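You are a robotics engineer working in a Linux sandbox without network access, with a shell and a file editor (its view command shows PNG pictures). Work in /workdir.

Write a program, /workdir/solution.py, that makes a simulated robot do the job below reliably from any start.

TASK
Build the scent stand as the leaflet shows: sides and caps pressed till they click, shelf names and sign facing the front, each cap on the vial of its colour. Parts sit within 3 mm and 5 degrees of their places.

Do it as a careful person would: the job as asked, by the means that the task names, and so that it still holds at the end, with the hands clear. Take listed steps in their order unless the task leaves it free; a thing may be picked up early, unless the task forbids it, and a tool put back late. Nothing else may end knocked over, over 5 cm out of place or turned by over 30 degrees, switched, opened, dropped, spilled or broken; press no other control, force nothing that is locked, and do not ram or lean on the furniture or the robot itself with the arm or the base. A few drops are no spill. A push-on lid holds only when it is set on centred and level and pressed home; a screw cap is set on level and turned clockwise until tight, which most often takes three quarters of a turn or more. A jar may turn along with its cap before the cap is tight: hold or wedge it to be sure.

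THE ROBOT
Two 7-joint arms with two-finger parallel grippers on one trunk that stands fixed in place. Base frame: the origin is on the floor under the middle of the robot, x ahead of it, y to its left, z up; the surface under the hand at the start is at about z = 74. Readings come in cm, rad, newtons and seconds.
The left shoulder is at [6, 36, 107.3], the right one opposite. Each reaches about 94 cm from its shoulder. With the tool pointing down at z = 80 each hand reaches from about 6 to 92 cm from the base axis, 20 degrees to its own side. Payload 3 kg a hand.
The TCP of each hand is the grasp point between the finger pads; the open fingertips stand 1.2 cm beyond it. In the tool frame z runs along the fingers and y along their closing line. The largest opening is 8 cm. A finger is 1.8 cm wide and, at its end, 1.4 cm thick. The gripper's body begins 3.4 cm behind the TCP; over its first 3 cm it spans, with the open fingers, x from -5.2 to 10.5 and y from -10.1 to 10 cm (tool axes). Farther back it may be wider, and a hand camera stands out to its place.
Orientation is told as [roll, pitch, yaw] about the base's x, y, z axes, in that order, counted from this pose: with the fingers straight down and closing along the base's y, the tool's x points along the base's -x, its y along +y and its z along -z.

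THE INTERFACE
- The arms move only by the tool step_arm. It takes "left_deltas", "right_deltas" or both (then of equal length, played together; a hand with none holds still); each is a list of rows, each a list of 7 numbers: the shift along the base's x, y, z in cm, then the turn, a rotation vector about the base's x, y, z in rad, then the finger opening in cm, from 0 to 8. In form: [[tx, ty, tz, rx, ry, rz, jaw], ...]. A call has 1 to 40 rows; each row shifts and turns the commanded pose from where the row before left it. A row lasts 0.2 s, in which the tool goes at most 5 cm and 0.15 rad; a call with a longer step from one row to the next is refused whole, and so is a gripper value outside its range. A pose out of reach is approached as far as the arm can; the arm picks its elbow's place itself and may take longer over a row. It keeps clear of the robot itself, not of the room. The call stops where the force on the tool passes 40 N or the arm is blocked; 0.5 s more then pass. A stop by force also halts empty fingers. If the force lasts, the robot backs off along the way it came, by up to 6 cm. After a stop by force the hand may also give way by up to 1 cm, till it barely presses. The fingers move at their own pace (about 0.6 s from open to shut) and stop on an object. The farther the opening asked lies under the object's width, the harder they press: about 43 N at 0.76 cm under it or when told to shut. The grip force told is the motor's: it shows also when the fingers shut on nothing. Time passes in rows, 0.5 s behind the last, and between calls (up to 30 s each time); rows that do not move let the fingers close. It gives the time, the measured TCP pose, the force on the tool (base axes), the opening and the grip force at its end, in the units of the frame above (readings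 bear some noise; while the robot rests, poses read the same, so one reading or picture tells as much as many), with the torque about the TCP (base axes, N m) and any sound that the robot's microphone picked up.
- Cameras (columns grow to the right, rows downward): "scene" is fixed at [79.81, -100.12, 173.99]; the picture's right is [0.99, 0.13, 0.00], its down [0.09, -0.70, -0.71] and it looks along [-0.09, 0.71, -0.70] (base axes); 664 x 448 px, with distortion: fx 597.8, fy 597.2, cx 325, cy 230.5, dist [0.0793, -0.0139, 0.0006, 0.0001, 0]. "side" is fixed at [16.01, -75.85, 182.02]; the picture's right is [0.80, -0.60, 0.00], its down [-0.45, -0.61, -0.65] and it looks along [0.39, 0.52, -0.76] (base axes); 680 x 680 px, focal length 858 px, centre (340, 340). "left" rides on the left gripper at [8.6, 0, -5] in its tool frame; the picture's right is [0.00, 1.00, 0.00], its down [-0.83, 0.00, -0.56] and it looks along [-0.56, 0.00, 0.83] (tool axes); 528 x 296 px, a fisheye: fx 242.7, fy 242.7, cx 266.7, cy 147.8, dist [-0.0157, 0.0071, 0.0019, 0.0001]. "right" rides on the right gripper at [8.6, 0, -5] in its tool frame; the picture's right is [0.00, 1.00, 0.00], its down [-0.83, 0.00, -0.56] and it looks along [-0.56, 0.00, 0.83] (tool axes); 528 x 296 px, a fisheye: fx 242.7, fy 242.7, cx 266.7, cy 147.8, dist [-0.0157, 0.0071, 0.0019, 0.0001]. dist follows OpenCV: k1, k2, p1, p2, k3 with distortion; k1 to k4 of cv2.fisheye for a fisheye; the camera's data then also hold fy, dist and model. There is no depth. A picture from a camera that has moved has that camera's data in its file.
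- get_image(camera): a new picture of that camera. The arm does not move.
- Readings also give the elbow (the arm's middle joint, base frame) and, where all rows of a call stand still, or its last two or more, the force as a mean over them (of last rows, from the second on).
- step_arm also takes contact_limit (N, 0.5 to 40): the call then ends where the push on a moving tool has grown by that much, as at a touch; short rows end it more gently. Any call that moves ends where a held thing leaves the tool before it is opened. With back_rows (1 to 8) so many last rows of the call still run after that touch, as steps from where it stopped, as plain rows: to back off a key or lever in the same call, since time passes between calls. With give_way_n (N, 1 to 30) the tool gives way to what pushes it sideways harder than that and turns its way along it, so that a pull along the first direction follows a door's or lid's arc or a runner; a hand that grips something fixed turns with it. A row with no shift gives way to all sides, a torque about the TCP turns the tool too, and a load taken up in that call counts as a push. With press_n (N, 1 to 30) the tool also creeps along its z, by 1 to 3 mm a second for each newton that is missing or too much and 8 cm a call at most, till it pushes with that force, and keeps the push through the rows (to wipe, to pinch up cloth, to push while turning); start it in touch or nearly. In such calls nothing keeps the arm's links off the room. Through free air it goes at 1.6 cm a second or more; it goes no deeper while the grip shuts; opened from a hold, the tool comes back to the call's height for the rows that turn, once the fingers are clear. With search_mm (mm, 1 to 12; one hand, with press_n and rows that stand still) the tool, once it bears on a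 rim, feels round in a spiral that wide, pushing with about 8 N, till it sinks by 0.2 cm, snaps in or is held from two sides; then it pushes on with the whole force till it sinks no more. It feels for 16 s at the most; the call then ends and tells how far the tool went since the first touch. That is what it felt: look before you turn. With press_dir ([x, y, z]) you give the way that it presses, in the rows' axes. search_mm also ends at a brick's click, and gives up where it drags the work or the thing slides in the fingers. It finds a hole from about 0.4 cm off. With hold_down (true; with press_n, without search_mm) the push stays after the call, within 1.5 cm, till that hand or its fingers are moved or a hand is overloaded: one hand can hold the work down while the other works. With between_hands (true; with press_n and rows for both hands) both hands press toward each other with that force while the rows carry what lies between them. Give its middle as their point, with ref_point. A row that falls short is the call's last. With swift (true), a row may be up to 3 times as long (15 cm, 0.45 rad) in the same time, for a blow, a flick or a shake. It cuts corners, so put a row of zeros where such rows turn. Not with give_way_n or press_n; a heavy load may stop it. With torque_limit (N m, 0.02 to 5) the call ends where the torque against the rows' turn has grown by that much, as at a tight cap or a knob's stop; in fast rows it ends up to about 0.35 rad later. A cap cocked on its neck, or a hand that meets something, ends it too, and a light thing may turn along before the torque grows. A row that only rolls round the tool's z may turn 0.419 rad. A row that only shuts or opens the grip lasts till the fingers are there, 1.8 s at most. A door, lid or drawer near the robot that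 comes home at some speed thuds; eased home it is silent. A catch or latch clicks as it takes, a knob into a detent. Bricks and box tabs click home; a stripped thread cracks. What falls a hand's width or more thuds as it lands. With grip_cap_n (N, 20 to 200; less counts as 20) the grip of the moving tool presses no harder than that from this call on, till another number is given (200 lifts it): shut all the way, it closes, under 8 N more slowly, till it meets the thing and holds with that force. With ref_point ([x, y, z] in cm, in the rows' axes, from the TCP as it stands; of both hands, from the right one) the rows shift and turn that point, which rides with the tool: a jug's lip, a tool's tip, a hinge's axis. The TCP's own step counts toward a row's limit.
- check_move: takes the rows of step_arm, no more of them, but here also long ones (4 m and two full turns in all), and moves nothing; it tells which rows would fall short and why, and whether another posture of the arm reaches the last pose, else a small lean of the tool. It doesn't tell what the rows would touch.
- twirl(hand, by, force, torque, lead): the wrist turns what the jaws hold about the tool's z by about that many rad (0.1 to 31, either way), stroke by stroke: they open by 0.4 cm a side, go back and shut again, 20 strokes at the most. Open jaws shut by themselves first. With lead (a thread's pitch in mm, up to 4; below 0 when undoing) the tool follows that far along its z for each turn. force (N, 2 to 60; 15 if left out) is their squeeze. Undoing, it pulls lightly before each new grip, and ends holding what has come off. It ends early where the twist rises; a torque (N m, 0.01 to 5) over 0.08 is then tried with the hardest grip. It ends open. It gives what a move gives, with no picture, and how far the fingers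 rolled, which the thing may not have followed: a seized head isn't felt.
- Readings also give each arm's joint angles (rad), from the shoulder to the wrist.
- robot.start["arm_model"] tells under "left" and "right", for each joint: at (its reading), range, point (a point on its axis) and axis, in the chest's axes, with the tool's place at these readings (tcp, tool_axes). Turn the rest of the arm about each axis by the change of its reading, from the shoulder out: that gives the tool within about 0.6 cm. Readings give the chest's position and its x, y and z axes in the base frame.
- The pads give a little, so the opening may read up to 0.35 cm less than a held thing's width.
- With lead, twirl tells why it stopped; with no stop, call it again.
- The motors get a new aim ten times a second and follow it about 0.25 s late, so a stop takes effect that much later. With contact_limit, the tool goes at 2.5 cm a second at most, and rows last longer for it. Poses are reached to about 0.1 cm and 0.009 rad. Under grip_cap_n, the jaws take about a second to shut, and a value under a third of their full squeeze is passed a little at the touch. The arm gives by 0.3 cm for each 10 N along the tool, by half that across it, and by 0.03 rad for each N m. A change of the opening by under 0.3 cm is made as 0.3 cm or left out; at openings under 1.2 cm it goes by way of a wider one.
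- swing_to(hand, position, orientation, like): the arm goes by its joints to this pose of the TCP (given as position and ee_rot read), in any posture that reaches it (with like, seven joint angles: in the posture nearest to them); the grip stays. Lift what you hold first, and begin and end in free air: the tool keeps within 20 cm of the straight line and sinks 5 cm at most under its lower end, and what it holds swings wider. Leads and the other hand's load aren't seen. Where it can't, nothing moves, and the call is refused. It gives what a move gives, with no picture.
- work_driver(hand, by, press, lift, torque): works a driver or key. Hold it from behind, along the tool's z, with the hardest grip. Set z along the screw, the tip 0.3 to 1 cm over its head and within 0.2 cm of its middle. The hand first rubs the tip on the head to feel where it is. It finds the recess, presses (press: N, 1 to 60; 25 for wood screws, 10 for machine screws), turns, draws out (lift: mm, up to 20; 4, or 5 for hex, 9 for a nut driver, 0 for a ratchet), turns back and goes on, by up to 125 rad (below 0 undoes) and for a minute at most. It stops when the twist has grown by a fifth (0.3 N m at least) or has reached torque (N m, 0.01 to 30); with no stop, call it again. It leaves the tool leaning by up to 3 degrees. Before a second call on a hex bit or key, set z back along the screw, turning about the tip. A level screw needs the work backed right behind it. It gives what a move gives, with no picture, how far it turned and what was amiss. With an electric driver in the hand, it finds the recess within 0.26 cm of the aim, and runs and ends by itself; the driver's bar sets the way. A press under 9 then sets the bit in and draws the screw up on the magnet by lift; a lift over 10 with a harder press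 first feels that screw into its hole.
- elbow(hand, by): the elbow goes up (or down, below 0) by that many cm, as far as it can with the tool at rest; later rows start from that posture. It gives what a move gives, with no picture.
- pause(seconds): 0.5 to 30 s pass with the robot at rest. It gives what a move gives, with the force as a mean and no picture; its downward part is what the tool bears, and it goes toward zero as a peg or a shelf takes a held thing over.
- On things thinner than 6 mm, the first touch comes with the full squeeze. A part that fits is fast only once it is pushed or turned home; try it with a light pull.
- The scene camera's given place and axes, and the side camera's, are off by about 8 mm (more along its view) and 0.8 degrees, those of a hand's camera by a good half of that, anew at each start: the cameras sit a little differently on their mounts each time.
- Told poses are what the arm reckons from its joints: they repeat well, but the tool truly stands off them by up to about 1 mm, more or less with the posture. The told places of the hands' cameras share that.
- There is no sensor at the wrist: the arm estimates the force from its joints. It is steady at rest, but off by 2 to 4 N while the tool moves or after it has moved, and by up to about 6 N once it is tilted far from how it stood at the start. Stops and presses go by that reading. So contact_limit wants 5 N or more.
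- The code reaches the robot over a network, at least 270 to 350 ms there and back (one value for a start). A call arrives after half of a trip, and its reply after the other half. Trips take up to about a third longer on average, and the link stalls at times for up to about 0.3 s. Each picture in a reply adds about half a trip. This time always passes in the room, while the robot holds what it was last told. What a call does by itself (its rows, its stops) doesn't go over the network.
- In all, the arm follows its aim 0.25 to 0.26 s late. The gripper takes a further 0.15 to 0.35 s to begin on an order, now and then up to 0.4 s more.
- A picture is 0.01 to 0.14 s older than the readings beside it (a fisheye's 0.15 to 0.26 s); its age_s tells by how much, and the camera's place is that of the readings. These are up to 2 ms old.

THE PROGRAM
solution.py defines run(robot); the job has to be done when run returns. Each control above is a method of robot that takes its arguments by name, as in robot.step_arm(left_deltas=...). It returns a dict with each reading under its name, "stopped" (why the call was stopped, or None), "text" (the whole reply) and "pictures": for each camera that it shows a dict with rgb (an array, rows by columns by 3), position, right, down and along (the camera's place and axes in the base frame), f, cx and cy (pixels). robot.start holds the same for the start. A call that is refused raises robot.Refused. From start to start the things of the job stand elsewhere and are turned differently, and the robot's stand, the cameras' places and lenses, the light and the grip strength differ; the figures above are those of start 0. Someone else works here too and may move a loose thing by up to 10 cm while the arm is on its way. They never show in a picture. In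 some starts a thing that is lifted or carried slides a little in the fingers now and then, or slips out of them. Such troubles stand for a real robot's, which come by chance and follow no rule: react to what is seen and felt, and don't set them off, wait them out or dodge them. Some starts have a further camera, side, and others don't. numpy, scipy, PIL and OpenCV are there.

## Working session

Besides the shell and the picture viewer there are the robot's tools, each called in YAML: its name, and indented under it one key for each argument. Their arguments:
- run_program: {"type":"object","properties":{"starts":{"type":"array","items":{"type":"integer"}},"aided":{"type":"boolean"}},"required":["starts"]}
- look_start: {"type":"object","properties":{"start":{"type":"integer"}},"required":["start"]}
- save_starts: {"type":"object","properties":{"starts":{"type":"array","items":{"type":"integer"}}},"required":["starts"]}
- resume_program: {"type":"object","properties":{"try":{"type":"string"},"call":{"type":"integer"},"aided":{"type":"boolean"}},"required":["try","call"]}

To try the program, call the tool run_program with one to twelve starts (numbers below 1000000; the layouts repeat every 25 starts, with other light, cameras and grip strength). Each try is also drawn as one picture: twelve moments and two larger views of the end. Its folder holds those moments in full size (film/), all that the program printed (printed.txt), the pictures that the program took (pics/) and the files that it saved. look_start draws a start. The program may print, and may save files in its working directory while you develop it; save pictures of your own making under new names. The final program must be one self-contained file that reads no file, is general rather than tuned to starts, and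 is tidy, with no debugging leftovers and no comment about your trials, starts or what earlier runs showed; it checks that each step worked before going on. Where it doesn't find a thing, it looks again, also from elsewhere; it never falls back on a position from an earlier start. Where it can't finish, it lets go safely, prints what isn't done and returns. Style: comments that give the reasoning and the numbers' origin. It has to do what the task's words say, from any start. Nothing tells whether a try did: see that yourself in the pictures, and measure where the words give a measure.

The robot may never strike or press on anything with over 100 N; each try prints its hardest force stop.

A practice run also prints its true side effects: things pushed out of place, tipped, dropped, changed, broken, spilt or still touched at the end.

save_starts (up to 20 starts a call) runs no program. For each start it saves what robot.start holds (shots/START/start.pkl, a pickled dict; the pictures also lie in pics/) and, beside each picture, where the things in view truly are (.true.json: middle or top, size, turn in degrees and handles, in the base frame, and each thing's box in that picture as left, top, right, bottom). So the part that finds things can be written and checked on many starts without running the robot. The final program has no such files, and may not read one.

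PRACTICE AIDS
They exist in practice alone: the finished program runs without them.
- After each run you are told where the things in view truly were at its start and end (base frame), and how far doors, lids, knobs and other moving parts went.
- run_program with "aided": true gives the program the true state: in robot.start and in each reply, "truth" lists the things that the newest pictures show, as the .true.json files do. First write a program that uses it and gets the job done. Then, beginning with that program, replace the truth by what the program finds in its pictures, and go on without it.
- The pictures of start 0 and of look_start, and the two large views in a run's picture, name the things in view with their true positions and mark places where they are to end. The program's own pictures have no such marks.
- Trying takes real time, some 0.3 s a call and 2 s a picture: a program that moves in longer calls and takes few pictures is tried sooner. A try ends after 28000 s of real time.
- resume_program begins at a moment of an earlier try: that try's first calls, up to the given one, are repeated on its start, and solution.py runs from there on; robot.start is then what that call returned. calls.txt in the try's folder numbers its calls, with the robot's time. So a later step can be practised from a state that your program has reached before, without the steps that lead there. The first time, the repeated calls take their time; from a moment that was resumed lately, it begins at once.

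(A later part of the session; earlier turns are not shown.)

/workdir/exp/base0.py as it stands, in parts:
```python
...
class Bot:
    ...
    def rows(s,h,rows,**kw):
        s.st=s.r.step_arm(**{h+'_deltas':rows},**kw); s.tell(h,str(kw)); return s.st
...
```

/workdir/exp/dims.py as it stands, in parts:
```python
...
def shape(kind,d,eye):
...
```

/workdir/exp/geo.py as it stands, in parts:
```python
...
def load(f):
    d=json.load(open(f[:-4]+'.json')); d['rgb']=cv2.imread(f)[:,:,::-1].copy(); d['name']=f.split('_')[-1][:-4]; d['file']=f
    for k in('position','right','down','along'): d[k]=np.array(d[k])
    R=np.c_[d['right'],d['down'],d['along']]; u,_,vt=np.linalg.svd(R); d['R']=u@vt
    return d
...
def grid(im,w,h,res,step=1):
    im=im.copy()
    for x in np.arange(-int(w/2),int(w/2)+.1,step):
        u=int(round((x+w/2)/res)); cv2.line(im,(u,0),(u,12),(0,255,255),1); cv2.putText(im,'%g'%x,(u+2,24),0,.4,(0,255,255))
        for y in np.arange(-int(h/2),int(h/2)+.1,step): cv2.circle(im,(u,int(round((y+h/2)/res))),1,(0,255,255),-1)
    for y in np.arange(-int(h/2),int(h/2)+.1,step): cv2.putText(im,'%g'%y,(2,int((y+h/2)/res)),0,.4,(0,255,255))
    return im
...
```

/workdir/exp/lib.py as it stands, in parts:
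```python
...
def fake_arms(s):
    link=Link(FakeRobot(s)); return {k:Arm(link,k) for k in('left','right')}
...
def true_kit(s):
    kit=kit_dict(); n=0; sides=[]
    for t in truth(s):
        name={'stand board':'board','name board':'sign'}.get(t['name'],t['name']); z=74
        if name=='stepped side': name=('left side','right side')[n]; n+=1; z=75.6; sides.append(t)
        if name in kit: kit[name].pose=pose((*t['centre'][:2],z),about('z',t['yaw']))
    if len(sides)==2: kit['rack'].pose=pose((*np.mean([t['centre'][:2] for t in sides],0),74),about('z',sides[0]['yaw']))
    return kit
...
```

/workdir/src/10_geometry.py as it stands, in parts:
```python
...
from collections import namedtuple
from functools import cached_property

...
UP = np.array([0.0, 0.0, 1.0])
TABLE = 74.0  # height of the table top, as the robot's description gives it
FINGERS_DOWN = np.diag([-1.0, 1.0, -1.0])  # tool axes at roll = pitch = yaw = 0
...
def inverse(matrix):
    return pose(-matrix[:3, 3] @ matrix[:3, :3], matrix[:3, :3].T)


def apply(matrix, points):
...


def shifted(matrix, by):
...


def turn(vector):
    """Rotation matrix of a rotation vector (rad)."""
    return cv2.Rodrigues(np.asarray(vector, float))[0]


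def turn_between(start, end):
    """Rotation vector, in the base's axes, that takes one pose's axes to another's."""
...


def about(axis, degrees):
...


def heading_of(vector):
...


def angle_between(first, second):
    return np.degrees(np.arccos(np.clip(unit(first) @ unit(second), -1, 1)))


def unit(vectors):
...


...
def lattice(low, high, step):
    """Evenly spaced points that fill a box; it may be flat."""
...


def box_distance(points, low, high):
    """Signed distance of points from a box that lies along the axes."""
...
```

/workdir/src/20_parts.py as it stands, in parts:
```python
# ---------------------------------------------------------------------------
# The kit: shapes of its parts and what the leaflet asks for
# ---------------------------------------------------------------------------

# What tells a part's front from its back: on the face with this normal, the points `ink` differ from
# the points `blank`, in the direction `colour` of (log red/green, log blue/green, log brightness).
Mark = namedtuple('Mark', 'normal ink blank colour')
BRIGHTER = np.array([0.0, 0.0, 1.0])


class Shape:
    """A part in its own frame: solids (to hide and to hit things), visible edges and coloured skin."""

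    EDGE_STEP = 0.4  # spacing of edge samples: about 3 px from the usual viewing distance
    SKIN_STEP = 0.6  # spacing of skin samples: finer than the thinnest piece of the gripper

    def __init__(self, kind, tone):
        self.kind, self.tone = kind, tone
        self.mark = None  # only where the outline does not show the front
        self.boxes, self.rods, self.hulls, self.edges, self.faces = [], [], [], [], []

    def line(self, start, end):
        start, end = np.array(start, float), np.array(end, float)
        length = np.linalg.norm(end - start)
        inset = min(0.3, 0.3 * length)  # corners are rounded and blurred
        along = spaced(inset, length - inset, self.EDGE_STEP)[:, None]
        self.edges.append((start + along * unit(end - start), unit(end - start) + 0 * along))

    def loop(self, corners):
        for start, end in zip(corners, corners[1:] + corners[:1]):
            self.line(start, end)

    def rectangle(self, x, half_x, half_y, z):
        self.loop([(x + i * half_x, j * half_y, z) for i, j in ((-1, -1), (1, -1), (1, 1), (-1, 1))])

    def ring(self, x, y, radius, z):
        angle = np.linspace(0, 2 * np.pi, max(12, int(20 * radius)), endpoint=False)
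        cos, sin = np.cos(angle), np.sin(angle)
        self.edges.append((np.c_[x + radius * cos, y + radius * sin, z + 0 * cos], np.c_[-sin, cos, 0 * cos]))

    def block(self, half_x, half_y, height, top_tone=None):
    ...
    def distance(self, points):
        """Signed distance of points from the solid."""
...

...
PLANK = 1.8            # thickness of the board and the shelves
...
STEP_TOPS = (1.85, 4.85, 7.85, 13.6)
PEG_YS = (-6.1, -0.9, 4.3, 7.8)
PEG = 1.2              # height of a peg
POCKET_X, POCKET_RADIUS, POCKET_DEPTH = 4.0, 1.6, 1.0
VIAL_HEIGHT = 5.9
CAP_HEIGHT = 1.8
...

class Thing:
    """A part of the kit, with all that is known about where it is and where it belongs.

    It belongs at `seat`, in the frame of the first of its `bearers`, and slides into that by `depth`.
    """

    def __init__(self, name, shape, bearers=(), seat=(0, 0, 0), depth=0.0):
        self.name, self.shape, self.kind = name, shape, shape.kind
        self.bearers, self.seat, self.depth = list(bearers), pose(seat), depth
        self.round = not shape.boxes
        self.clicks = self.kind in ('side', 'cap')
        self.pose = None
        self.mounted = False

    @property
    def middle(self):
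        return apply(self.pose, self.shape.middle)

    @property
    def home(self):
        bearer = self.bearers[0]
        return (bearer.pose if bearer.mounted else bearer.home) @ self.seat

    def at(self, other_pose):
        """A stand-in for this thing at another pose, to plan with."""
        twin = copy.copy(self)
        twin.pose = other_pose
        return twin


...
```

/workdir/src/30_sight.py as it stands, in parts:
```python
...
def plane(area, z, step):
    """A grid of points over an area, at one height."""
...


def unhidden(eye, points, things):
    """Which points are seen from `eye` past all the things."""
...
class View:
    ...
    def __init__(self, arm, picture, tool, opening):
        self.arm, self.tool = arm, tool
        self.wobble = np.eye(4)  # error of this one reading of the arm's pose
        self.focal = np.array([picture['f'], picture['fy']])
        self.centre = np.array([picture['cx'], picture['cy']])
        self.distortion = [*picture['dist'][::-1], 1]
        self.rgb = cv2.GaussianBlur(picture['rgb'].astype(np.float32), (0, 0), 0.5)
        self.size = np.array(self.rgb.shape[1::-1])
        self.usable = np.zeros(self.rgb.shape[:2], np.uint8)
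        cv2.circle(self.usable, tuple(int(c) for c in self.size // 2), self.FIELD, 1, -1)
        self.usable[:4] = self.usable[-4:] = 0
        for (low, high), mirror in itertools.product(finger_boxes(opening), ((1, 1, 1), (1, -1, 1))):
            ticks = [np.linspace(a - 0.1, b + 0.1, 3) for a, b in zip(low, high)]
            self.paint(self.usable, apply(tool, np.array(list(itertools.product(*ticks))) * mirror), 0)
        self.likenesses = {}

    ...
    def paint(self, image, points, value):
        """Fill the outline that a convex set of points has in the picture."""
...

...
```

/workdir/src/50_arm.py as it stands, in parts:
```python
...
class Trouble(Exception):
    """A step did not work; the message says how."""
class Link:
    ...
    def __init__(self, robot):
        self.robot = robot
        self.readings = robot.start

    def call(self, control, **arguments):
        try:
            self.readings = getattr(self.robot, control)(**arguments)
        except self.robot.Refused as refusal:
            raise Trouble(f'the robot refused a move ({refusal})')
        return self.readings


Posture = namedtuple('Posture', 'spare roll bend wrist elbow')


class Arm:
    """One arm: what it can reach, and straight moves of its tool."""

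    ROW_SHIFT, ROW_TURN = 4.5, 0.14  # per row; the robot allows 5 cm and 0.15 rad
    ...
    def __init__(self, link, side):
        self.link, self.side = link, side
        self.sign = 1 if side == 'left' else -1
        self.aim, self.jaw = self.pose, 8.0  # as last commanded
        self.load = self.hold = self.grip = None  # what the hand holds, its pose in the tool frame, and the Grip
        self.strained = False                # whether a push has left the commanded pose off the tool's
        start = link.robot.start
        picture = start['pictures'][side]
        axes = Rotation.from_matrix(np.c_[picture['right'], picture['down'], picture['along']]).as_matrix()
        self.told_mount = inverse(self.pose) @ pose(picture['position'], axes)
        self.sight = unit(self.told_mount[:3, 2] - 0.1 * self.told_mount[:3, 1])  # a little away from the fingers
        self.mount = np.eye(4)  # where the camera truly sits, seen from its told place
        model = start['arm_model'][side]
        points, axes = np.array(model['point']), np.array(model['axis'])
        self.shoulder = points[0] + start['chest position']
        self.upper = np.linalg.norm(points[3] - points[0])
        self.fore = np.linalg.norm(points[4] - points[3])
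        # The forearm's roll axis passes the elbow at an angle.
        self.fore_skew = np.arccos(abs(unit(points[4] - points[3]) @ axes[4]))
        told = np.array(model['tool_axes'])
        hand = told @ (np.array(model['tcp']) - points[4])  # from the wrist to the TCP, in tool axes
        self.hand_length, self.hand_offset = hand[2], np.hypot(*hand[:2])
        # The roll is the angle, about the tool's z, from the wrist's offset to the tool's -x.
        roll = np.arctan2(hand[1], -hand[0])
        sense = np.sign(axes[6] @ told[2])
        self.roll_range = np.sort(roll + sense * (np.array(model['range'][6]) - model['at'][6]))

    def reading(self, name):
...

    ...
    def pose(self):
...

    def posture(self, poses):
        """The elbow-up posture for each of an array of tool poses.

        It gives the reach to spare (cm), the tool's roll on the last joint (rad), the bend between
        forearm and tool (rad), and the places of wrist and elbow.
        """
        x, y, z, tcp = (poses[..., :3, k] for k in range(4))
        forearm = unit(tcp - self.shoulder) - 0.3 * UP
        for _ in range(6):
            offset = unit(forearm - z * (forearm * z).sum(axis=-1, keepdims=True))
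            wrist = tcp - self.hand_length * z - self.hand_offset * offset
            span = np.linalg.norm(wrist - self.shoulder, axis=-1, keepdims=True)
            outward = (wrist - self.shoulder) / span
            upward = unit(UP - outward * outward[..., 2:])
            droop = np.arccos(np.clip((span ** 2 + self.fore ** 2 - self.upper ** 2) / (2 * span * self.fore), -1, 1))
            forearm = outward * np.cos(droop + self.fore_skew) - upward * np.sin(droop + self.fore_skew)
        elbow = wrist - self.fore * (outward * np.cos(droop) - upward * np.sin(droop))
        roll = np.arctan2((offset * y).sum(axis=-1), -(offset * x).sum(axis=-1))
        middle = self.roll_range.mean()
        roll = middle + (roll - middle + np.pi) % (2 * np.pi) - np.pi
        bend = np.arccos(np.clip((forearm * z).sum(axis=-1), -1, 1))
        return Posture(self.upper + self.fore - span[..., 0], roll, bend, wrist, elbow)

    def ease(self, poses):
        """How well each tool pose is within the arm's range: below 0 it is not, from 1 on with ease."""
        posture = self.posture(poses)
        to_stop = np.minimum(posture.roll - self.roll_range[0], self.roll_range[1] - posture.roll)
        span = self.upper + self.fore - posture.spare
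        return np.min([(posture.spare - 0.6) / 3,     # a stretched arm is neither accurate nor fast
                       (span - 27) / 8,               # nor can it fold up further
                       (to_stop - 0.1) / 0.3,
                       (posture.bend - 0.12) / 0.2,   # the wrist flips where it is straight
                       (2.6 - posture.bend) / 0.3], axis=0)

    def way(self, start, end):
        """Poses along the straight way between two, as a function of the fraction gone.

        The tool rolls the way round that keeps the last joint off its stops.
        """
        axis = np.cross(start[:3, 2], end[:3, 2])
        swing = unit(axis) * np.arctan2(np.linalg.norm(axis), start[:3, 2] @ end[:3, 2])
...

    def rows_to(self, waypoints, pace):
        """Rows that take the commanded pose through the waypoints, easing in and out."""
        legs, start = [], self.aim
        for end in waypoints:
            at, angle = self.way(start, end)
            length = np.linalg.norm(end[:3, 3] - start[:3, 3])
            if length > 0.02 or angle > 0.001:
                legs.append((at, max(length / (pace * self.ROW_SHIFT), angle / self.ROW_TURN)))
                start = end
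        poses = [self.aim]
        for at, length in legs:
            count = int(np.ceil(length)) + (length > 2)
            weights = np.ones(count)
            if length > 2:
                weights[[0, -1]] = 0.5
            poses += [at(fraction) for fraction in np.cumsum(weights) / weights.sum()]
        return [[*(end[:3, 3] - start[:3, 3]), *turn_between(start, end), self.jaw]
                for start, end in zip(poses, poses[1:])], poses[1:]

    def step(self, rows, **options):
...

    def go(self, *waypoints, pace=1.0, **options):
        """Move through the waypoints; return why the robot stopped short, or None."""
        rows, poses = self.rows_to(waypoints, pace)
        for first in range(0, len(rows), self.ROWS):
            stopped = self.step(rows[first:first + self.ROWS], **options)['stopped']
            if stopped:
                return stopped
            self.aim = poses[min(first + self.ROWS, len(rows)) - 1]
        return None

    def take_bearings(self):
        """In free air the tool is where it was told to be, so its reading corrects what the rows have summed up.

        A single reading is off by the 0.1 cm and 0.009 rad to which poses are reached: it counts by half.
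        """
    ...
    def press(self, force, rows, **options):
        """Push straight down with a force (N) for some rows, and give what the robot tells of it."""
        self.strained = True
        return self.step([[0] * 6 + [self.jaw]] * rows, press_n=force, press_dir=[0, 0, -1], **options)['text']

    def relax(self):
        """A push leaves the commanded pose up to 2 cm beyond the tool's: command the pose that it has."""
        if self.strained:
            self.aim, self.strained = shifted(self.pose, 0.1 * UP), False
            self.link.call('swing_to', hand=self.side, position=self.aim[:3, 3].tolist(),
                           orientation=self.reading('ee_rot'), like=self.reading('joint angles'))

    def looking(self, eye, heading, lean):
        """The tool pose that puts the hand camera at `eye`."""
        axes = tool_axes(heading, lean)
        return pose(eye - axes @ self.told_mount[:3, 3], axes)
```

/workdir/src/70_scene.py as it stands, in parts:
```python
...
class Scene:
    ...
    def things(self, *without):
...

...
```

```bash
cd /workdir && cp -r src /workdir/exp/src_017 && python - <<'EOF'
import re
def sub(path,old,new):
    s=open(path).read(); assert s.count(old)==1,(path,old,s.count(old)); open(path,'w').write(s.replace(old,new))
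g='src/10_geometry.py'
sub(g,"from functools import cached_property","from functools import cache, cached_property")
sub(g,'''def angle_between(first, second):
    return np.degrees(np.arccos(np.clip(unit(first) @ unit(second), -1, 1)))
''','''def swing_between(start, end):
    """Rotation vector of the least turn that takes one direction to another."""
    axis = np.cross(start, end)
    return unit(axis) * np.arctan2(np.linalg.norm(axis), start @ end)


def tilt_of(directions):
    """Degrees from straight up."""
    return np.degrees(np.arccos(np.clip(directions[..., 2], -1, 1)))


def carried(frames, points):
    """Points given in a frame, for each of an array of frames."""
    return np.float32(points) @ np.float32(frames[:, :3, :3]).transpose(0, 2, 1) + np.float32(frames[:, None, :3, 3])
''')
a='src/50_arm.py'
sub(a,'''        self.readings = robot.start

    def call(self, control, **arguments):
        try:
            self.readings = getattr(self.robot, control)(**arguments)
        except self.robot.Refused as refusal:
            raise Trouble(f'the robot refused a move ({refusal})')
        return self.readings


Posture = namedtuple('Posture', 'spare roll bend wrist elbow')
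''','''        self.readings = robot.start
        self.clicks = 0  # how many replies have told of one

    def call(self, control, **arguments):
        try:
            self.readings = getattr(self.robot, control)(**arguments)
        except self.robot.Refused as refusal:
            raise Trouble(f'the robot refused a move ({refusal})')
        self.clicks += any(line.startswith('heard') and 'snap' in line for line in self.readings['text'].splitlines())
        return self.readings


# The distance from shoulder to wrist (cm); the tool's roll on the last joint (rad); how far the tool is bent
# under the forearm (0 to 1); and the forearm's frame: at the wrist, x along it, y along the wrist's hinge.
Posture = namedtuple('Posture', 'span roll crook forearm')
''')
s=open(a).read()
i=s.index('    def posture(self, poses):'); j=s.index('    def rows_to(')
s=s[:i]+'''    def posture(self, poses):
        """The elbow-up posture for each of an array of tool poses."""
        x, y, z, tcp = (poses[..., :3, k] for k in range(4))
        along = unit(tcp - self.shoulder) - 0.3 * UP
        for _ in range(6):  # the wrist's place and the forearm's direction depend on each other
            offset = unit(along - z * (along * z).sum(axis=-1, keepdims=True))
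            wrist = tcp - self.hand_length * z - self.hand_offset * offset
            span = np.linalg.norm(wrist - self.shoulder, axis=-1, keepdims=True)
            outward = (wrist - self.shoulder) / span
            upward = unit(UP - outward * outward[..., 2:])
            droop = np.arccos(np.clip((span ** 2 + self.fore ** 2 - self.upper ** 2) / (2 * span * self.fore), -1, 1))
            along = outward * np.cos(droop + self.fore_skew) - upward * np.sin(droop + self.fore_skew)
        roll = np.arctan2((offset * y).sum(axis=-1), -(offset * x).sum(axis=-1))
        middle = self.roll_range.mean()
        roll = middle + (roll - middle + np.pi) % (2 * np.pi) - np.pi
        beside = np.cross(upward, outward)
        crook = (z * np.cross(beside, along)).sum(axis=-1) + 0.4 * np.abs((z * beside).sum(axis=-1))
        hinge, forearm = unit(np.cross(along, z)), poses.copy()
        forearm[..., :3, :] = np.stack([along, hinge, np.cross(along, hinge), wrist], axis=-1)
        return Posture(span[..., 0], roll, crook, forearm)

    def ease(self, poses):
        """How well each tool pose is within the arm's range: below 0 it is not, from 1 on with ease."""
        posture = self.posture(poses)
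        to_stop = np.minimum(posture.roll - self.roll_range[0], self.roll_range[1] - posture.roll)
        return np.min([(self.upper + self.fore - posture.span - 0.6) / 3,  # a stretched arm is neither accurate nor fast
                       (posture.span - 27) / 8,                            # nor can it fold up further
                       (to_stop - 0.1) / 0.3,
                       (posture.crook - 0.2) / 0.2], axis=0)               # a wrist that gets straight flips over

    def way(self, start, end):
        """Poses along the straight way between two, as a function of the fraction gone, and the turn on it.

        The tool rolls the way round that keeps the last joint off its stops.
        """
        swing = swing_between(start[:3, 2], end[:3, 2])
        rest = (turn(swing) @ start[:3, :3]).T @ end[:3, :3]
        spin = np.arctan2(rest[1, 0], rest[0, 0])

        def at(fraction):
            axes = turn(swing * fraction) @ start[:3, :3] @ turn(UP * spin * fraction)
            return pose(start[:3, 3] + fraction * (end[:3, 3] - start[:3, 3]), axes)

        rolls = self.posture(np.array([at(fraction) for fraction in np.linspace(0, 1, 9)])).roll
        spin += rolls[-1] - np.unwrap(rolls)[-1]
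        return at, np.hypot(np.linalg.norm(swing), spin)

'''+s[j:]
open(a,'w').write(s)
sub(a,'''            self.aim = poses[min(first + self.ROWS, len(rows)) - 1]
        return None
''','''            self.aim = poses[min(first + self.ROWS, len(rows)) - 1]
            # Out of reach is no stop to the robot.  A light touch bends the arm by less than this.
            if np.linalg.norm(self.pose[:3, 3] - self.aim[:3, 3]) > 0.8 or np.linalg.norm(turn_between(self.aim, self.pose)) > 0.07:
                self.aim, self.strained = self.pose, True
                return 'fell short'
        return None
''')
sub(a,'''        """Push straight down with a force (N) for some rows, and give what the robot tells of it."""
        self.strained = True
        return self.step([[0] * 6 + [self.jaw]] * rows, press_n=force, press_dir=[0, 0, -1], **options)['text']

    def relax(self):
        """A push leaves the commanded pose up to 2 cm beyond the tool's: command the pose that it has."""
        if self.strained:
            self.aim, self.strained = shifted(self.pose, 0.1 * UP), False
            self.link.call('swing_to', hand=self.side, position=self.aim[:3, 3].tolist(),
                           orientation=self.reading('ee_rot'), like=self.reading('joint angles'))
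''','''        """Push straight down with a force (N) for some rows."""
        self.strained = True
        self.step([[0] * 6 + [self.jaw]] * rows, press_n=force, press_dir=[0, 0, -1], **options)

    def swing(self, goal, like):
        """Go by the joints, in the posture nearest to the joint angles `like`."""
        angles = Rotation.from_matrix(goal[:3, :3] @ FINGERS_DOWN).as_euler('xyz')
        stopped = self.link.call('swing_to', hand=self.side, position=goal[:3, 3].tolist(),
                                 orientation=angles.tolist(), like=list(like))['stopped']
        self.aim, self.strained = self.pose if stopped else goal, False

    def relax(self):
        """A push leaves the commanded pose up to 2 cm beyond the tool's: command the pose that it has."""
        if self.strained:
            self.swing(shifted(self.pose, 0.1 * UP), self.reading('joint angles'))
''')
sub(a,'''        self.shoulder = points[0]''','''        self.usual_joints = model['at']
        self.shoulder = points[0]''')

open('src/25_gripper.py','w').write('''# ---------------------------------------------------------------------------
# The gripper's shape (from the robot's description and its own pictures), and how it can hold each part
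# ---------------------------------------------------------------------------

FINGERTIP = 1.2  # beyond the TCP


def finger_boxes(opening):
    """Both fingers, in the tool frame: the slim end, then the shank that thickens outward."""
    inner = opening / 2
    pieces = ((0.9, 1.4, -0.6, FINGERTIP), (1.0, 2.0, -1.5, -0.6), (1.1, 2.6, -3.4, -1.5))
    return [((-half_width, y, back), (half_width, y + thickness, front))
            for half_width, thickness, back, front in pieces for y in (inner, -inner - thickness)]


BODY_BOXES = (((-2.2, -10.3, -6.0), (2.2, 10.3, -3.4)),    # the body widens toward the wrist
              ((-3.2, -10.3, -11.0), (3.2, 10.3, -6.0)),
              ((-5.4, -2.0, -8.6), (0, 2.0, -4.6)),        # the box on its back
              ((7.4, -1.5, -8.5), (11.4, 1.5, -4.9)),      # the camera
              ((0, -1.5, -10.5), (10.5, 1.5, -7.0)),       # the camera's stalk
              ((-4.6, -4.6, -24.0), (4.6, 4.6, -11.0)))    # flange and last link
# In the forearm's frame: the wrist's housing, the cheek that passes it on one side, and the forearm proper.
FOREARM_BOXES = (((-5, -5, -5), (5, 3, 5)), ((-22, 3, -5), (5, 13, 5)), ((-36, -5.5, -5.5), (-18, 5.5, 5.5)))


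def surface(boxes, step):
    """Points on the faces of boxes."""
    grids = [lattice(low, high, step) for low, high in boxes]
    return np.vstack([grid[box_distance(grid, *box) > -1e-6] for grid, box in zip(grids, boxes)])


@cache
def finger_points(opening):
    return surface(finger_boxes(opening), 0.7)


BODY_POINTS = np.vstack([surface(BODY_BOXES[:-1], 1.1), surface(BODY_BOXES[-1:], 2.5)])
FOREARM_POINTS = surface(FOREARM_BOXES, 2.5)

# The tool's pose in the part's frame; the opening to come in with; the part's width there; and
# how good a grip it is, 0 being the best.
Grip = namedtuple('Grip', 'tool opening width flaw')
PLAY = 1.3  # the fingers come in opened this much wider than the part

# Where a part can be held: a point between the pads, the part's axis along which they close, its width there,
# how far beyond the TCP that point may lie (the fingertips must stay off the table), and the flaw.
SITES = {
    # Best is the third step: it is over the tenon, so a press does not tip the side, and near the middle of
    # its weight.  The second step and the post leave the arm more freedom.  A fallen side is taken by its edges.
    'side': [((0, 2.7, 6.8), 'x', 1.2, (0,), 0), ((0, -2.4, 3.8), 'x', 1.2, (0,), 0.45), ((0, 7.8, 12.4), 'x', 1.2, (0,), 0.7),
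             ((0, -2.4, 1.925), 'z', 5.85, (0.8, 1.1), 0.8), ((0, 7.8, 10.5), 'y', 1.8, (0.8, 1.1), 0.9)],
    'shelf': [((x, 0, 0.9), axis, width, backs, (x / 7) ** 2) for x in (-6.8, -3.4, 0, 3.4, 6.8)
              for axis, width, backs in (('y', 4.8, (0.55, 0.75, 0.95, 1.15)), ('z', 1.8, (0,))) if axis == 'y' or abs(x) != 3.4],
    'sign': [((x, 0, z), 'y', 1.8, (0,), 0.15 * (z - 2.4) + (x / 7) ** 2) for x in (-6, -3, 0, 3, 6) for z in (2.4, 3.0, 3.6)]
            + [((x, 0, 2.1), 'z', 4.2, (0.55, 0.85), (x / 7) ** 2) for x in (-6, -3, 0, 3, 6)],
    'vial': [((0, 0, z), 'y', 3.0, (back,), 0.15 * abs(z - 3) + 0.4 * (z < 2)) for z, back in ((3, 0.2), (3.3, 0.3), (3.5, 0.5), (1.2, 0.2))]
            + [((0, 0, VIAL_HEIGHT / 2), 'z', VIAL_HEIGHT, (0.2,), 1.0)],
    'cap': [((0, 0, 0.9), 'y', 2.7, (0.5, 0.65, 0.8, 0.95), 0), ((0, 0, 0.9), 'z', CAP_HEIGHT, (0.2,), 1.0)]
           + [((0, 0, z), 'y', 2.7, (0.95,), 0.5) for z in (0.45, 1.35)]}
CLOSING_ALONG = {'x': tool_axes(90), 'y': tool_axes(0), 'z': about('x', 90) @ tool_axes(0)}


@cache
def plain_grips(shape):
    """Grips at the SITES from all round, but for those in which the gripper would run into the part."""
    grips = []
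    for point, axis, width, backs, flaw in SITES[shape.kind]:
        for back, lean, roll in itertools.product(backs, range(-180, 180, 5), (0, 180) if shape.boxes else (0,)):
            axes = CLOSING_ALONG[axis] @ about('y', lean) @ about('z', roll)
            grip = Grip(pose(point - back * axes[:, 2], axes), width + PLAY, width, flaw + 0.5 * (back - backs[0]))
            if shape.distance(apply(grip.tool, np.vstack([finger_points(grip.opening), BODY_POINTS[::3]]))).min() > 0.25:
                grips.append(grip)
    return grips


def pocket_grips(shape):
    """A shelf can be pinched from pocket to pocket, which needs no room beside it and lets the tool lean out
    to a far one; or, less firmly, from a pocket to the end."""
    wall = np.sqrt(POCKET_RADIUS ** 2 - 0.9 ** 2)  # where a finger's two corners meet a pocket's wall
    inner, outer, end = POCKET_X - wall, POCKET_X + wall, shape.high[0]
    pinches = [(0, 2 * inner, 0.3)] + [(sign * (outer + end) / 2, end - outer, 1.2) for sign in (-1, 1)]
    grips = []
    for (x, width, flaw), heading, lean in itertools.product(pinches, (90, -90), range(-32, 33, 4)):
        axes = tool_axes(heading, lean)
        corner = np.array([x, 0, PLANK - POCKET_DEPTH + 0.15])  # the fingers' lowest corner just clears the floor
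        tcp = corner + (0.9 * abs(axes[2, 0]) - 0.45 * axes[2, 2]) * UP - (FINGERTIP - 0.45) * axes[:, 2]
        grips.append(Grip(pose(tcp, axes), width + 1.2, width, flaw + (lean / 35) ** 2))
    return grips


def grips_for(thing):
    return plain_grips(thing.shape) + (pocket_grips(thing.shape) if thing.kind == 'shelf' and thing.upright else [])


def pushes_for(thing):
    """Shut fingertips on a cap's top, or on the peg that stands over the middle of a side's tenon."""
    point = np.array([0, PEG_YS[1], STEP_TOPS[1] + PEG]) if thing.kind == 'side' else CAP_HEIGHT * UP
    return [Grip(pose(point - FINGERTIP * axes[:, 2], axes), 0, 0, 0)
            for axes in (tool_axes(heading, lean) for heading in (0, 90, 180, 270) for lean in range(-20, 21, 5))]


''')
sub('src/30_sight.py','''        for (low, high), mirror in itertools.product(finger_boxes(opening), ((1, 1, 1), (1, -1, 1))):
            ticks = [np.linspace(a - 0.1, b + 0.1, 3) for a, b in zip(low, high)]
            self.paint(self.usable, apply(tool, np.array(list(itertools.product(*ticks))) * mirror), 0)
''','''        for low, high in finger_boxes(opening):
            self.paint(self.usable, apply(tool, lattice(np.subtract(low, 0.1), np.add(high, 0.1), 1)), 0)
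''')
sub('src/20_parts.py','''    @property
    def home(self):''','''    @property
    def upright(self):
        return tilt_of(self.pose[:3, 2]) < 8  # more than a fit is off by

    @property
    def home(self):''')
EOF
grep -n "sound\|heard" runs/018_start12/printed.txt | head -3; python - <<'EOF'
import pickle
s=pickle.load(open('/workdir/shots/12/start.pkl','rb')); print(list(s.keys())); print(type(s['arm_model']['left']['at']))
EOF
```

```text
['stopped', 'text', 't', 'left_position', 'left_ee_rot', 'left_contact_force', 'left_wrist_torque', 'left_opening', 'left_grasp_force', 'left_joint angles', 'left_elbow', 'right_position', 'right_ee_rot', 'right_contact_force', 'right_wrist_torque', 'right_opening', 'right_grasp_force', 'right_joint angles', 'right_elbow', 'chest position', 'chest axes', 'pictures', 'arm_model']
<class 'list'>
```

```bash
cd /workdir && cat > src/60_planner.py <<'EOF'
# ---------------------------------------------------------------------------
# Planning: which hand takes a part how, and the way there
# ---------------------------------------------------------------------------

class Relief:
    """The height of the highest thing over each spot.  What clears it can also come straight down."""

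    STEP = 0.2
    TILE = lattice((-0.3, -0.3, 0), (0.3, 0.3, 0), 1)  # fills the space between skin samples

    def __init__(self, room, things):
        size = np.round((AREA[1] - AREA[0]) / self.STEP).astype(int) + 1
        heights = np.zeros(size, np.float32)
        solids = []
        for thing in things:
            if np.abs(thing.pose[2, :3]).max() > 0.99:
                solids += [apply(thing.pose, corners) for corners in thing.shape.hulls]
            else:  # it slopes
                solids += list(apply(thing.pose, thing.shape.skin)[:, None] + self.TILE)
        for solid in sorted(solids, key=lambda solid: solid[:, 2].max()):
            outline = np.round((solid[:, :2] - AREA[0]) / self.STEP).astype(np.int32)[:, ::-1]
            cv2.fillConvexPoly(heights, cv2.convexHull(outline), float(solid[:, 2].max()))
        clutter = cv2.resize(np.float32(room.clutter), tuple(size[::-1]), interpolation=cv2.INTER_NEAREST)
        self.grown = {0: np.maximum(heights, clutter * (clutter > TABLE))}

    def cells(self, points):
        cells = np.clip(((points[..., :2] - AREA[0]) / self.STEP + 0.5).astype(int), 0, np.array(self.grown[0].shape) - 1)
        return cells[..., 0], cells[..., 1]

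    def shortfall(self, points, margin):
        """How far each set of points must rise to keep `margin` beside things and half of it above them."""
        if margin not in self.grown:
            width = 2 * int(np.ceil(margin / self.STEP - 0.3)) + 1
            disc = cv2.getStructuringElement(cv2.MORPH_ELLIPSE, (width, width))
            self.grown[margin] = cv2.dilate(self.grown[0], disc) + margin / 2
        return (self.grown[margin][self.cells(points)] - points[..., 2]).max(axis=-1)

    def room_for(self, points, margins):
        """For each set of points, the share of the margins that it keeps."""
        kept = np.ones(len(points), bool)
        share = np.zeros(len(points))
        for margin in margins:
            kept[kept] = self.shortfall(points[kept], margin) < 0
            share += kept / len(margins)
        return share

    def distance_to(self, height):
        """For each spot, how far it is from anything that reaches above a height."""
        return ndimage.distance_transform_edt(self.grown[0] <= height) * self.STEP


# For each arm and grip: the best tool pose; its score, which is the tightest of its margins, below 0 if there
# is no such pose and 1 if all are ample; and its merit, which also tells ample ones apart.
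Stances = namedtuple('Stances', 'tools scores merits')
# An arm takes a part with a grip at the tool pose `pick` and brings the tool to `place`, and so the part to
# `goal`.  If there is a `second` grip, the other hand takes it over there.
Plan = namedtuple('Plan', 'score arm grip pick place goal second', defaults=(None, None))


class Planner:
    FINGER_MARGINS = (0.15, 0.35, 0.55)       # the fingers' shape is known well,
    BODY_MARGINS = (0.2, 0.4, 0.6, 1.0, 1.6)  # the body's and the forearm's less so
    TRAVEL_MARGIN = 3.0
    TRAVEL_FLOOR = TABLE + VIAL_HEIGHT + 1  # clears a vial that someone has moved into the way
    STEEPEST = 56  # degrees from the vertical; beyond it the gripper's body meets the table
    STAGE = np.array([[30, -40], [70, 40]])  # where parts may be set down: both hands reach most of it
    MEETING = np.array([50, 0, 115])         # where parts change hands: a gripper's width above the finished stand

    def __init__(self, arms, room):
        self.arms, self.room = arms, room

    def stances(self, thing, others, grips):
        spins = np.array([pose(axes=about('z', spin)) for spin in (range(0, 360, 15) if thing.round else [0])])
        tools = thing.pose @ spins @ np.array([grip.tool for grip in grips])[:, None]
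        tilt = tilt_of(-tools[..., :3, 2])
        # The fingers close level, as far as the part lets them: a round one always does, to within half a spin.
        worth = (tilt < self.STEEPEST) & (np.abs(tools[..., 2, 1]) < (0.13 if thing.round else 0.63))
        eases, rooms = np.full((2, len(self.arms), *worth.shape), -1.0)
        for ease, arm in zip(eases, self.arms):
            ease[worth] = np.minimum(arm.ease(tools[worth]), arm.ease(tools[worth] + pose(5 * UP, np.zeros((3, 3)))))
        worth &= eases.max(axis=0) > 0
        openings = np.array([grip.opening for grip in grips])[:, None]
        around, with_thing = Relief(self.room, others), Relief(self.room, others + [thing])
        for opening in np.unique(openings[worth.any(axis=1)]):
            these = worth & (openings == opening)
            fingers, body = carried(tools[these], finger_points(opening)), carried(tools[these], BODY_POINTS)
            share = np.minimum(around.room_for(fingers, self.FINGER_MARGINS), with_thing.room_for(body, self.BODY_MARGINS))
            rooms[:, these] = share * (fingers[..., 2].min(axis=1) > TABLE + 0.17) * (body[..., 2].min(axis=1) > TABLE + 0.3)
        for room, ease, arm in zip(rooms, eases, self.arms):
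            these = (room > 0) & (ease > 0)
            forearm = carried(arm.posture(tools[these]).forearm, FOREARM_POINTS)
            share = with_thing.room_for(forearm, self.BODY_MARGINS) * (forearm[..., 2].min(axis=1) > TABLE + 1)
            room[these] = np.minimum(room[these], share)
        scores = np.minimum(np.minimum(eases, 1), rooms)
        merits = np.where(scores > 0, scores + 0.1 * np.minimum(eases, 2) + 0.1 * rooms - 0.3 * (tilt / 60) ** 2, -1)
        best = (*np.indices(merits.shape[:2]), merits.argmax(axis=2))
        return Stances(tools[best[1:]], scores[best], merits[best])

    def join(self, grips, picks, places, goal):
        """The best plan in which one arm keeps one grip from pick to place, or None."""
        scores = np.minimum(picks.scores, places.scores)
        merits = np.where(scores > 0, scores + picks.merits + places.merits - [2 * grip.flaw for grip in grips], -np.inf)
        best = np.unravel_index(merits.argmax(), merits.shape)
        if scores[best] <= 0:
            return None
        return Plan(scores[best], self.arms[best[0]], grips[best[1]], picks.tools[best], places.tools[best], goal)

    def homeward(self, thing, others):
        """A function that gives the best plan from any pose of a thing to its home; only firm grips will do."""
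        grips = [grip for grip in grips_for(thing.at(thing.home)) if grip.flaw < 0.8]
        places = self.stances(thing.at(thing.home), others, grips)
        if places.scores.max() <= 0:
            return lambda start: None
        grips, places = self.feasible(grips, places)
        return lambda start: self.join(grips, self.stances(thing.at(start), others, grips), places, thing.home)

    @staticmethod
    def feasible(grips, stances):
        kept = np.flatnonzero(stances.scores.max(axis=0) > 0)
        return [grips[k] for k in kept], Stances(*(values[:, kept] for values in stances))

    def picks(self, thing, others):
        """The grips with which a thing can be taken where it is, and their stances."""
        grips = grips_for(thing)
        return self.feasible(grips, self.stances(thing, others, grips))

    def holding(self, arm):
        """The same for a thing that an arm holds already."""
        scores = np.array([[1.0 if other is arm else -1.0] for other in self.arms])
        return [arm.grip._replace(tool=inverse(arm.hold))], Stances(np.array([[arm.aim]] * 2), scores, scores)

    def staging(self, thing, others, grips, picks, axes=np.eye(3), others_then=None):
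        """The best plan to set a thing down on a free spot, resting as in `axes`; or None.

        With `others_then`, it must be able to go home from there among those things.
        """
        rest = resting(thing.shape, axes)
        if not any(tilt_of(-rest[:3, :3] @ grip.tool[:3, 2]) < self.STEEPEST or thing.round for grip in grips):
            return None
        relief = Relief(self.room, others + (others_then or []) + [thing] * (thing.middle[2] < self.TRAVEL_FLOOR))
        yaws = [0] if thing.round and rest[2, 2] > 0.9 else range(0, 360, 45)
        spots = np.array([pose(spot, about('z', yaw)) @ rest for spot in plane(self.STAGE, 0, 2.5).reshape(-1, 3) for yaw in yaws])
        feet = carried(spots, thing.shape.skin[::7])
        free, open_air = (relief.distance_to(height)[relief.cells(feet)].min(axis=1) for height in (TABLE, TABLE + 5))
        fits = (free > 2) & self.room.over_table(feet, 4).all(axis=1)
        # Roomy spots first, and of those the ones in front of the robot and near the thing's home.
        cost = (np.linalg.norm(spots[:, :2, 3] - (thing.home[:2, 3] + (40, 0)) / 2, axis=1) / 4
                - np.minimum(free, 5) - np.minimum(open_air, 12) / 2)
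        onward = others_then and self.homeward(thing, others_then)
        best = None
        for count, spot in enumerate(spots[fits][np.argsort(cost[fits])][:200:3]):
            legs = [self.join(grips, picks, self.stances(thing.at(spot), others, grips), spot)]
            legs += [onward(spot)] if onward and legs[0] else []
            if all(legs) and (best is None or min(leg.score for leg in legs) > best.score):
                best = legs[0]._replace(score=min(leg.score for leg in legs))
            if best and best.score > 0.75 - 0.02 * count:  # the longer the search, the less is asked
                break
        return best

    def hand_over(self, thing, grips, picks):
        """The best plan to pass a thing to the other hand so that this can stand it upright; or None."""
        upright = resting(thing.shape, np.eye(3))
        seconds = [grip._replace(tool=pose(axes=about('z', spin)) @ grip.tool) for grip in plain_grips(thing.shape)
                   if tilt_of(-grip.tool[:3, 2]) < 41 and abs(grip.tool[2, 1]) < 0.1
                   and apply(upright @ grip.tool, finger_points(grip.opening))[:, 2].min() > TABLE + 0.2
                   and apply(upright @ grip.tool, BODY_POINTS)[:, 2].min() > TABLE + 1
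                   for spin in (range(0, 360, 15) if thing.round else [0])]
        firsts = np.argwhere(picks.scores > 0)
        tools = inverse(thing.pose) @ picks.tools[tuple(firsts.T)]
        facing = -tools[:, :3, 2] @ np.array([grip.tool[:3, 2] for grip in seconds]).T
        merits = ((picks.merits[tuple(firsts.T)] - [grips[k].flaw for k in firsts[:, 1]])[:, None]
                  - [grip.flaw + (tilt_of(-grip.tool[:3, 2]) / 60) ** 2 for grip in seconds] + np.minimum(facing, 0.6))
        pairs = np.argwhere(facing > 0.15)  # hands less than 100 degrees apart bring the forearms too near
        # Neighbouring pairs fail alike, so chance spreads the trials, the better pairs tending to come first.
        order = np.argsort(-merits[tuple(pairs.T)] - np.random.default_rng(0).gumbel(0, 0.12, len(pairs)))
        for first, second in pairs[order[:1500]]:
            (arm, index), grip = firsts[first], seconds[second]
            hands = (tools[first], grips[index]), (grip.tool, grip)
            if all(self.apart(*one, other[1], [backed(other[0], by) for by in (0, 2, 5, 10)]) for one, other in (hands, hands[::-1])):
                goal = self.meeting(thing, self.arms[::1 - 2 * arm], hands)
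                if goal is not None:
                    return Plan(picks.scores[arm, index], self.arms[arm], grips[index], picks.tools[arm, index],
                                goal @ tools[first], goal, grip)
        return None

    @staticmethod
    def apart(tool, grip, other_grip, other_tools):
        """Whether an open gripper, at each of `other_tools`, keeps clear of one that is shut with `grip` at `tool`."""
        frames = inverse(tool) @ np.array(other_tools)
        # Both arms are good to 0.1 cm; the bodies' shapes are known less well than the fingers'.
        for points, margin in ((finger_points(other_grip.opening), 0.3), (BODY_POINTS, 1.0)):
            points = carried(frames, points)
            if any(box_distance(points, *box).min() < max(margin, least)
                   for boxes, least in ((finger_boxes(grip.width), 0), (BODY_BOXES, 0.7)) for box in boxes):
                return False
        return True

    def meeting(self, thing, arms, hands):
        """The pose in which two arms best hold a thing between them, each coming from its own side; or None."""
        goals = np.tile(np.eye(4), (1500, 1, 1))
        goals[:, :3, :3] = Rotation.random(len(goals), 0).as_matrix()
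        goals[:, :3, 3] = self.MEETING - goals[:, :3, :3] @ thing.shape.middle
        merits = np.min([np.minimum(arm.ease(goals @ tool), -3 * arm.sign * (goals @ tool)[:, 1, 2] - 1)
                         for arm, (tool, _) in zip(arms, hands)], axis=0)
        for goal in goals[np.argsort(-merits)[:min(6, np.sum(merits > 0.4))]]:
            ways = [arm.way_out(goal @ tool) for arm, (tool, _) in zip(arms, hands)]
            if all(arm.ease(way).min() > 0.3 and self.apart(goal @ other[0], other[1], own[1], way)
                   for arm, way, own, other in zip(arms, ways, hands, hands[::-1])):
                return goal
        return None

    @staticmethod
    def bulk(arm, tools, load=np.zeros((0, 3)), opening=8.0):
        """Points of gripper, load and forearm, for each of an array of tool poses."""
        return np.hstack([carried(tools, np.vstack([BODY_POINTS, finger_points(opening), load])),
                          carried(arm.posture(tools).forearm, FOREARM_POINTS)])

    def route(self, arm, goal, things, load):
        """Waypoints that take the tool over everything to `goal`, or to as near above it as is clear.

        Where a leaning tool would straighten the wrist on the way, it is carried pointing down.
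        """
        relief, at, routes = Relief(self.room, things), arm.way(arm.aim, goal)[0], []
        for fractions in ((), (0.5,), (0.2, 0.8)):
            stops = [pose(tool[:3, 3], turn(swing_between(tool[:3, 2], -UP)) @ tool[:3, :3]) for tool in map(at, fractions)]
            waypoints, ease = [arm.aim], 0
            for stop in stops + [goal]:
                corners, tools = self.leg(arm, waypoints[-1], stop, relief, load)
                waypoints, ease = waypoints + corners, min(ease, arm.ease(tools).min())
            if ease > -0.1:
                return waypoints
            routes.append((ease - 0.1 * len(stops), waypoints))
        return max(routes, key=lambda route: route[0])[1]

    def leg(self, arm, start, end, relief, load):
        """The corners of a taut string over all that is in the way, and the poses along it."""
        tools = np.array(list(map(arm.way(start, end)[0], np.linspace(0, 1, 41))))
        points = self.bulk(arm, tools, load, arm.jaw)
        rise = np.maximum(relief.shortfall(points, self.TRAVEL_MARGIN), self.TRAVEL_FLOOR - points[..., 2].min(axis=1))
        heights = tools[:, 2, 3] + np.maximum(rise, 0)
        corners = [0]
        while corners[-1] < len(tools) - 1:
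            rest = heights[corners[-1] + 1:] - heights[corners[-1]]
            slopes = rest / np.arange(1, len(rest) + 1)
            corners.append(corners[-1] + 1 + np.flatnonzero(slopes > slopes.max() - 0.03)[-1])
        tools[:, 2, 3] = np.interp(range(len(tools)), corners, heights[corners])
        return list(tools[corners]), tools

    def viewpoint(self, points, things, arms, distances, normal=None, unlike=()):
        """The arm and tool pose that see some points best: near, unhidden, and face on to `normal`; or None.

        The view is kept apart from the earlier views in `unlike`.
        """
        middle, relief = points.mean(axis=0), Relief(self.room, things)
        best = 0, None
        for arm in arms:
            tools = np.array([arm.looking(middle - distance * tool_axes(heading, lean) @ arm.sight, heading, lean)
                              for heading in range(0, 360, 20) for lean in (-25, -10, 5, 20) for distance in distances])
            tools = tools[arm.ease(tools) > 0.5]
            bulk = self.bulk(arm, tools)
            for tool in tools[(relief.shortfall(bulk, self.TRAVEL_MARGIN) < 0) & (bulk[..., 2].min(axis=1) > self.TRAVEL_FLOOR)]:
                eye = apply(tool, arm.told_mount[:3, 3])
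                merit = (1 if normal is None else unit(eye - middle) @ normal) / np.linalg.norm(eye - middle)
                for view in unlike:
                    merit *= min(1, np.linalg.norm(turn_between(view.tool, tool)) / 1.8 + 0.05)
                if merit > best[0]:
                    merit *= 0.05 + 0.95 * unhidden(eye, points, things).mean() ** 2
                    best = max(best, (merit, (arm, tool)), key=lambda option: option[0])
        return best[1]


EOF
python - <<'EOF'
def sub(path,old,new):
    s=open(path).read(); assert s.count(old)==1,(path,old,s.count(old)); open(path,'w').write(s.replace(old,new))
sub('src/10_geometry.py','''def turn(vector):''','''def backed(tool, by):
    """A tool's pose, drawn back along its fingers."""
    return shifted(tool, -by * tool[:3, 2])


def turn(vector):''')
sub('src/50_arm.py','''    def looking(self''','''    def way_out(self, tool):
        """Poses that draw the tool away from the other hand: back, and then off to its own side."""
        return np.array([shifted(backed(tool, 10), (0, self.sign * aside, 0)) for aside in (0, 5, 10, 15, 20)])

    def looking(self''')
sub('src/20_parts.py','''class Thing:''','''def resting(shape, axes):
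    """The pose in which a shape, turned as by `axes`, settles on the table, with its middle over the origin."""
    down = -axes[2]
    face = np.sign(down) * (np.abs(down) == np.abs(down).max())
    if not shape.boxes and abs(down[2]) < 0.7:
        face = unit(down * (1, 1, 0))
    axes = turn(swing_between(axes @ face, -UP)) @ axes
    return pose(np.r_[-axes[:2] @ shape.middle, TABLE - (shape.skin @ axes[2]).min()], axes)


class Thing:''')
EOF
cat > exp/t_plan.py <<'EOF'
from exp.lib import *
class R:
    clutter=np.full((87,133),74.)
    def over_table(p,m): return p[...,0]>R.edge+m
for s in map(int,sys.argv[1:]):
    arms=fake_arms(s); kit=true_kit(s); P=Planner(list(arms.values()),R); T=[t for t in kit.values() if t.pose is not None]; out=[]; t0=time.time()
    R.edge=kit['pink shelf'].pose[0,3]+7-61; parts=T[2:]
    def n(t): return t.name[:2]+t.kind[:3]
    for i,t in enumerate(parts):
        O=[o for o in T if o is not t]; then=[o for o in T if o not in parts[:i+1]]+[e.at(e.home) for e in parts[:i]]
        pk=P.picks(t,O); now,later=(x[1].scores.max(initial=0) for x in (pk,P.picks(t,then)))
        if later<min(.5,now):
            p=P.staging(t,O,*pk,others_then=then); out.append('early %s %.2f>%.2f %s'%(n(t),later,now,p and '%.2f'%(p.score)))
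            if p: t.pose=p.goal
    for t in parts:
        O=[o for o in T if o is not t]; p=P.homeward(t,O)(t.pose)
        if p is None or p.score<=.35:
            d=P.staging(t,O,*P.picks(t,O),others_then=O); out.append('%s:%s via %s'%(n(t),p and '%.2f'%p.score,d and '%.2f f%.1f'%(d.score,d.grip.flaw)))
        elif p.score<.55 or p.grip.flaw>.2 and t.kind in('side','shelf'): out.append('%s:%s%.2f%s'%(n(t),p.arm.side[0],p.score,'f%.2f'%p.grip.flaw if t.kind in('side','shelf') else ''))
        t.pose=t.home; t.mounted=True
    b=kit['board'].pose; print(s,round(heading_of(b[:3,0])),*out,'%.0fs'%(time.time()-t0),sep=' | ',flush=True)
EOF
export OMP_NUM_THREADS=1 OPENBLAS_NUM_THREADS=1; (timeout 560 python -m exp.t_plan 0 1 2 3 4 5 6 7 8 9 10 11 12 > /tmp/p1.txt 2>&1 & timeout 560 python -m exp.t_plan 13 14 15 16 17 18 19 20 21 22 23 24 > /tmp/p2.txt 2>&1; wait); cat /tmp/p1.txt /tmp/p2.txt
```

```text
Traceback (most recent call last):
  File "/workdir/exp/t_plan.py", line 13, in <module>
    p=P.staging(t,O,*pk,others_then=then); out.append('early %s %.2f>%.2f %s'%(n(t),later,now,p and '%.2f'%(p.score)))
  File "/workdir/src/60_planner.py", line 140, in staging
    relief = Relief(self.room, others + (others_then or []) + [thing] * (thing.middle[2] < self.TRAVEL_FLOOR))
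                                                              ~~~~~~~~^~~~~~~~~~~~~~~~~~~~~~~~~~~~~~~~~~~~~~~
TypeError: can't multiply sequence by non-int of type 'numpy.bool'
Traceback (most recent call last):
  File "/workdir/exp/t_plan.py", line 13, in <module>
    p=P.staging(t,O,*pk,others_then=then); out.append('early %s %.2f>%.2f %s'%(n(t),later,now,p and '%.2f'%(p.score)))
  File "/workdir/src/60_planner.py", line 140, in staging
    relief = Relief(self.room, others + (others_then or []) + [thing] * (thing.middle[2] < self.TRAVEL_FLOOR))
                                                              ~~~~~~~~^~~~~~~~~~~~~~~~~~~~~~~~~~~~~~~~~~~~~~~
TypeError: can't multiply sequence by non-int of type 'numpy.bool'
```

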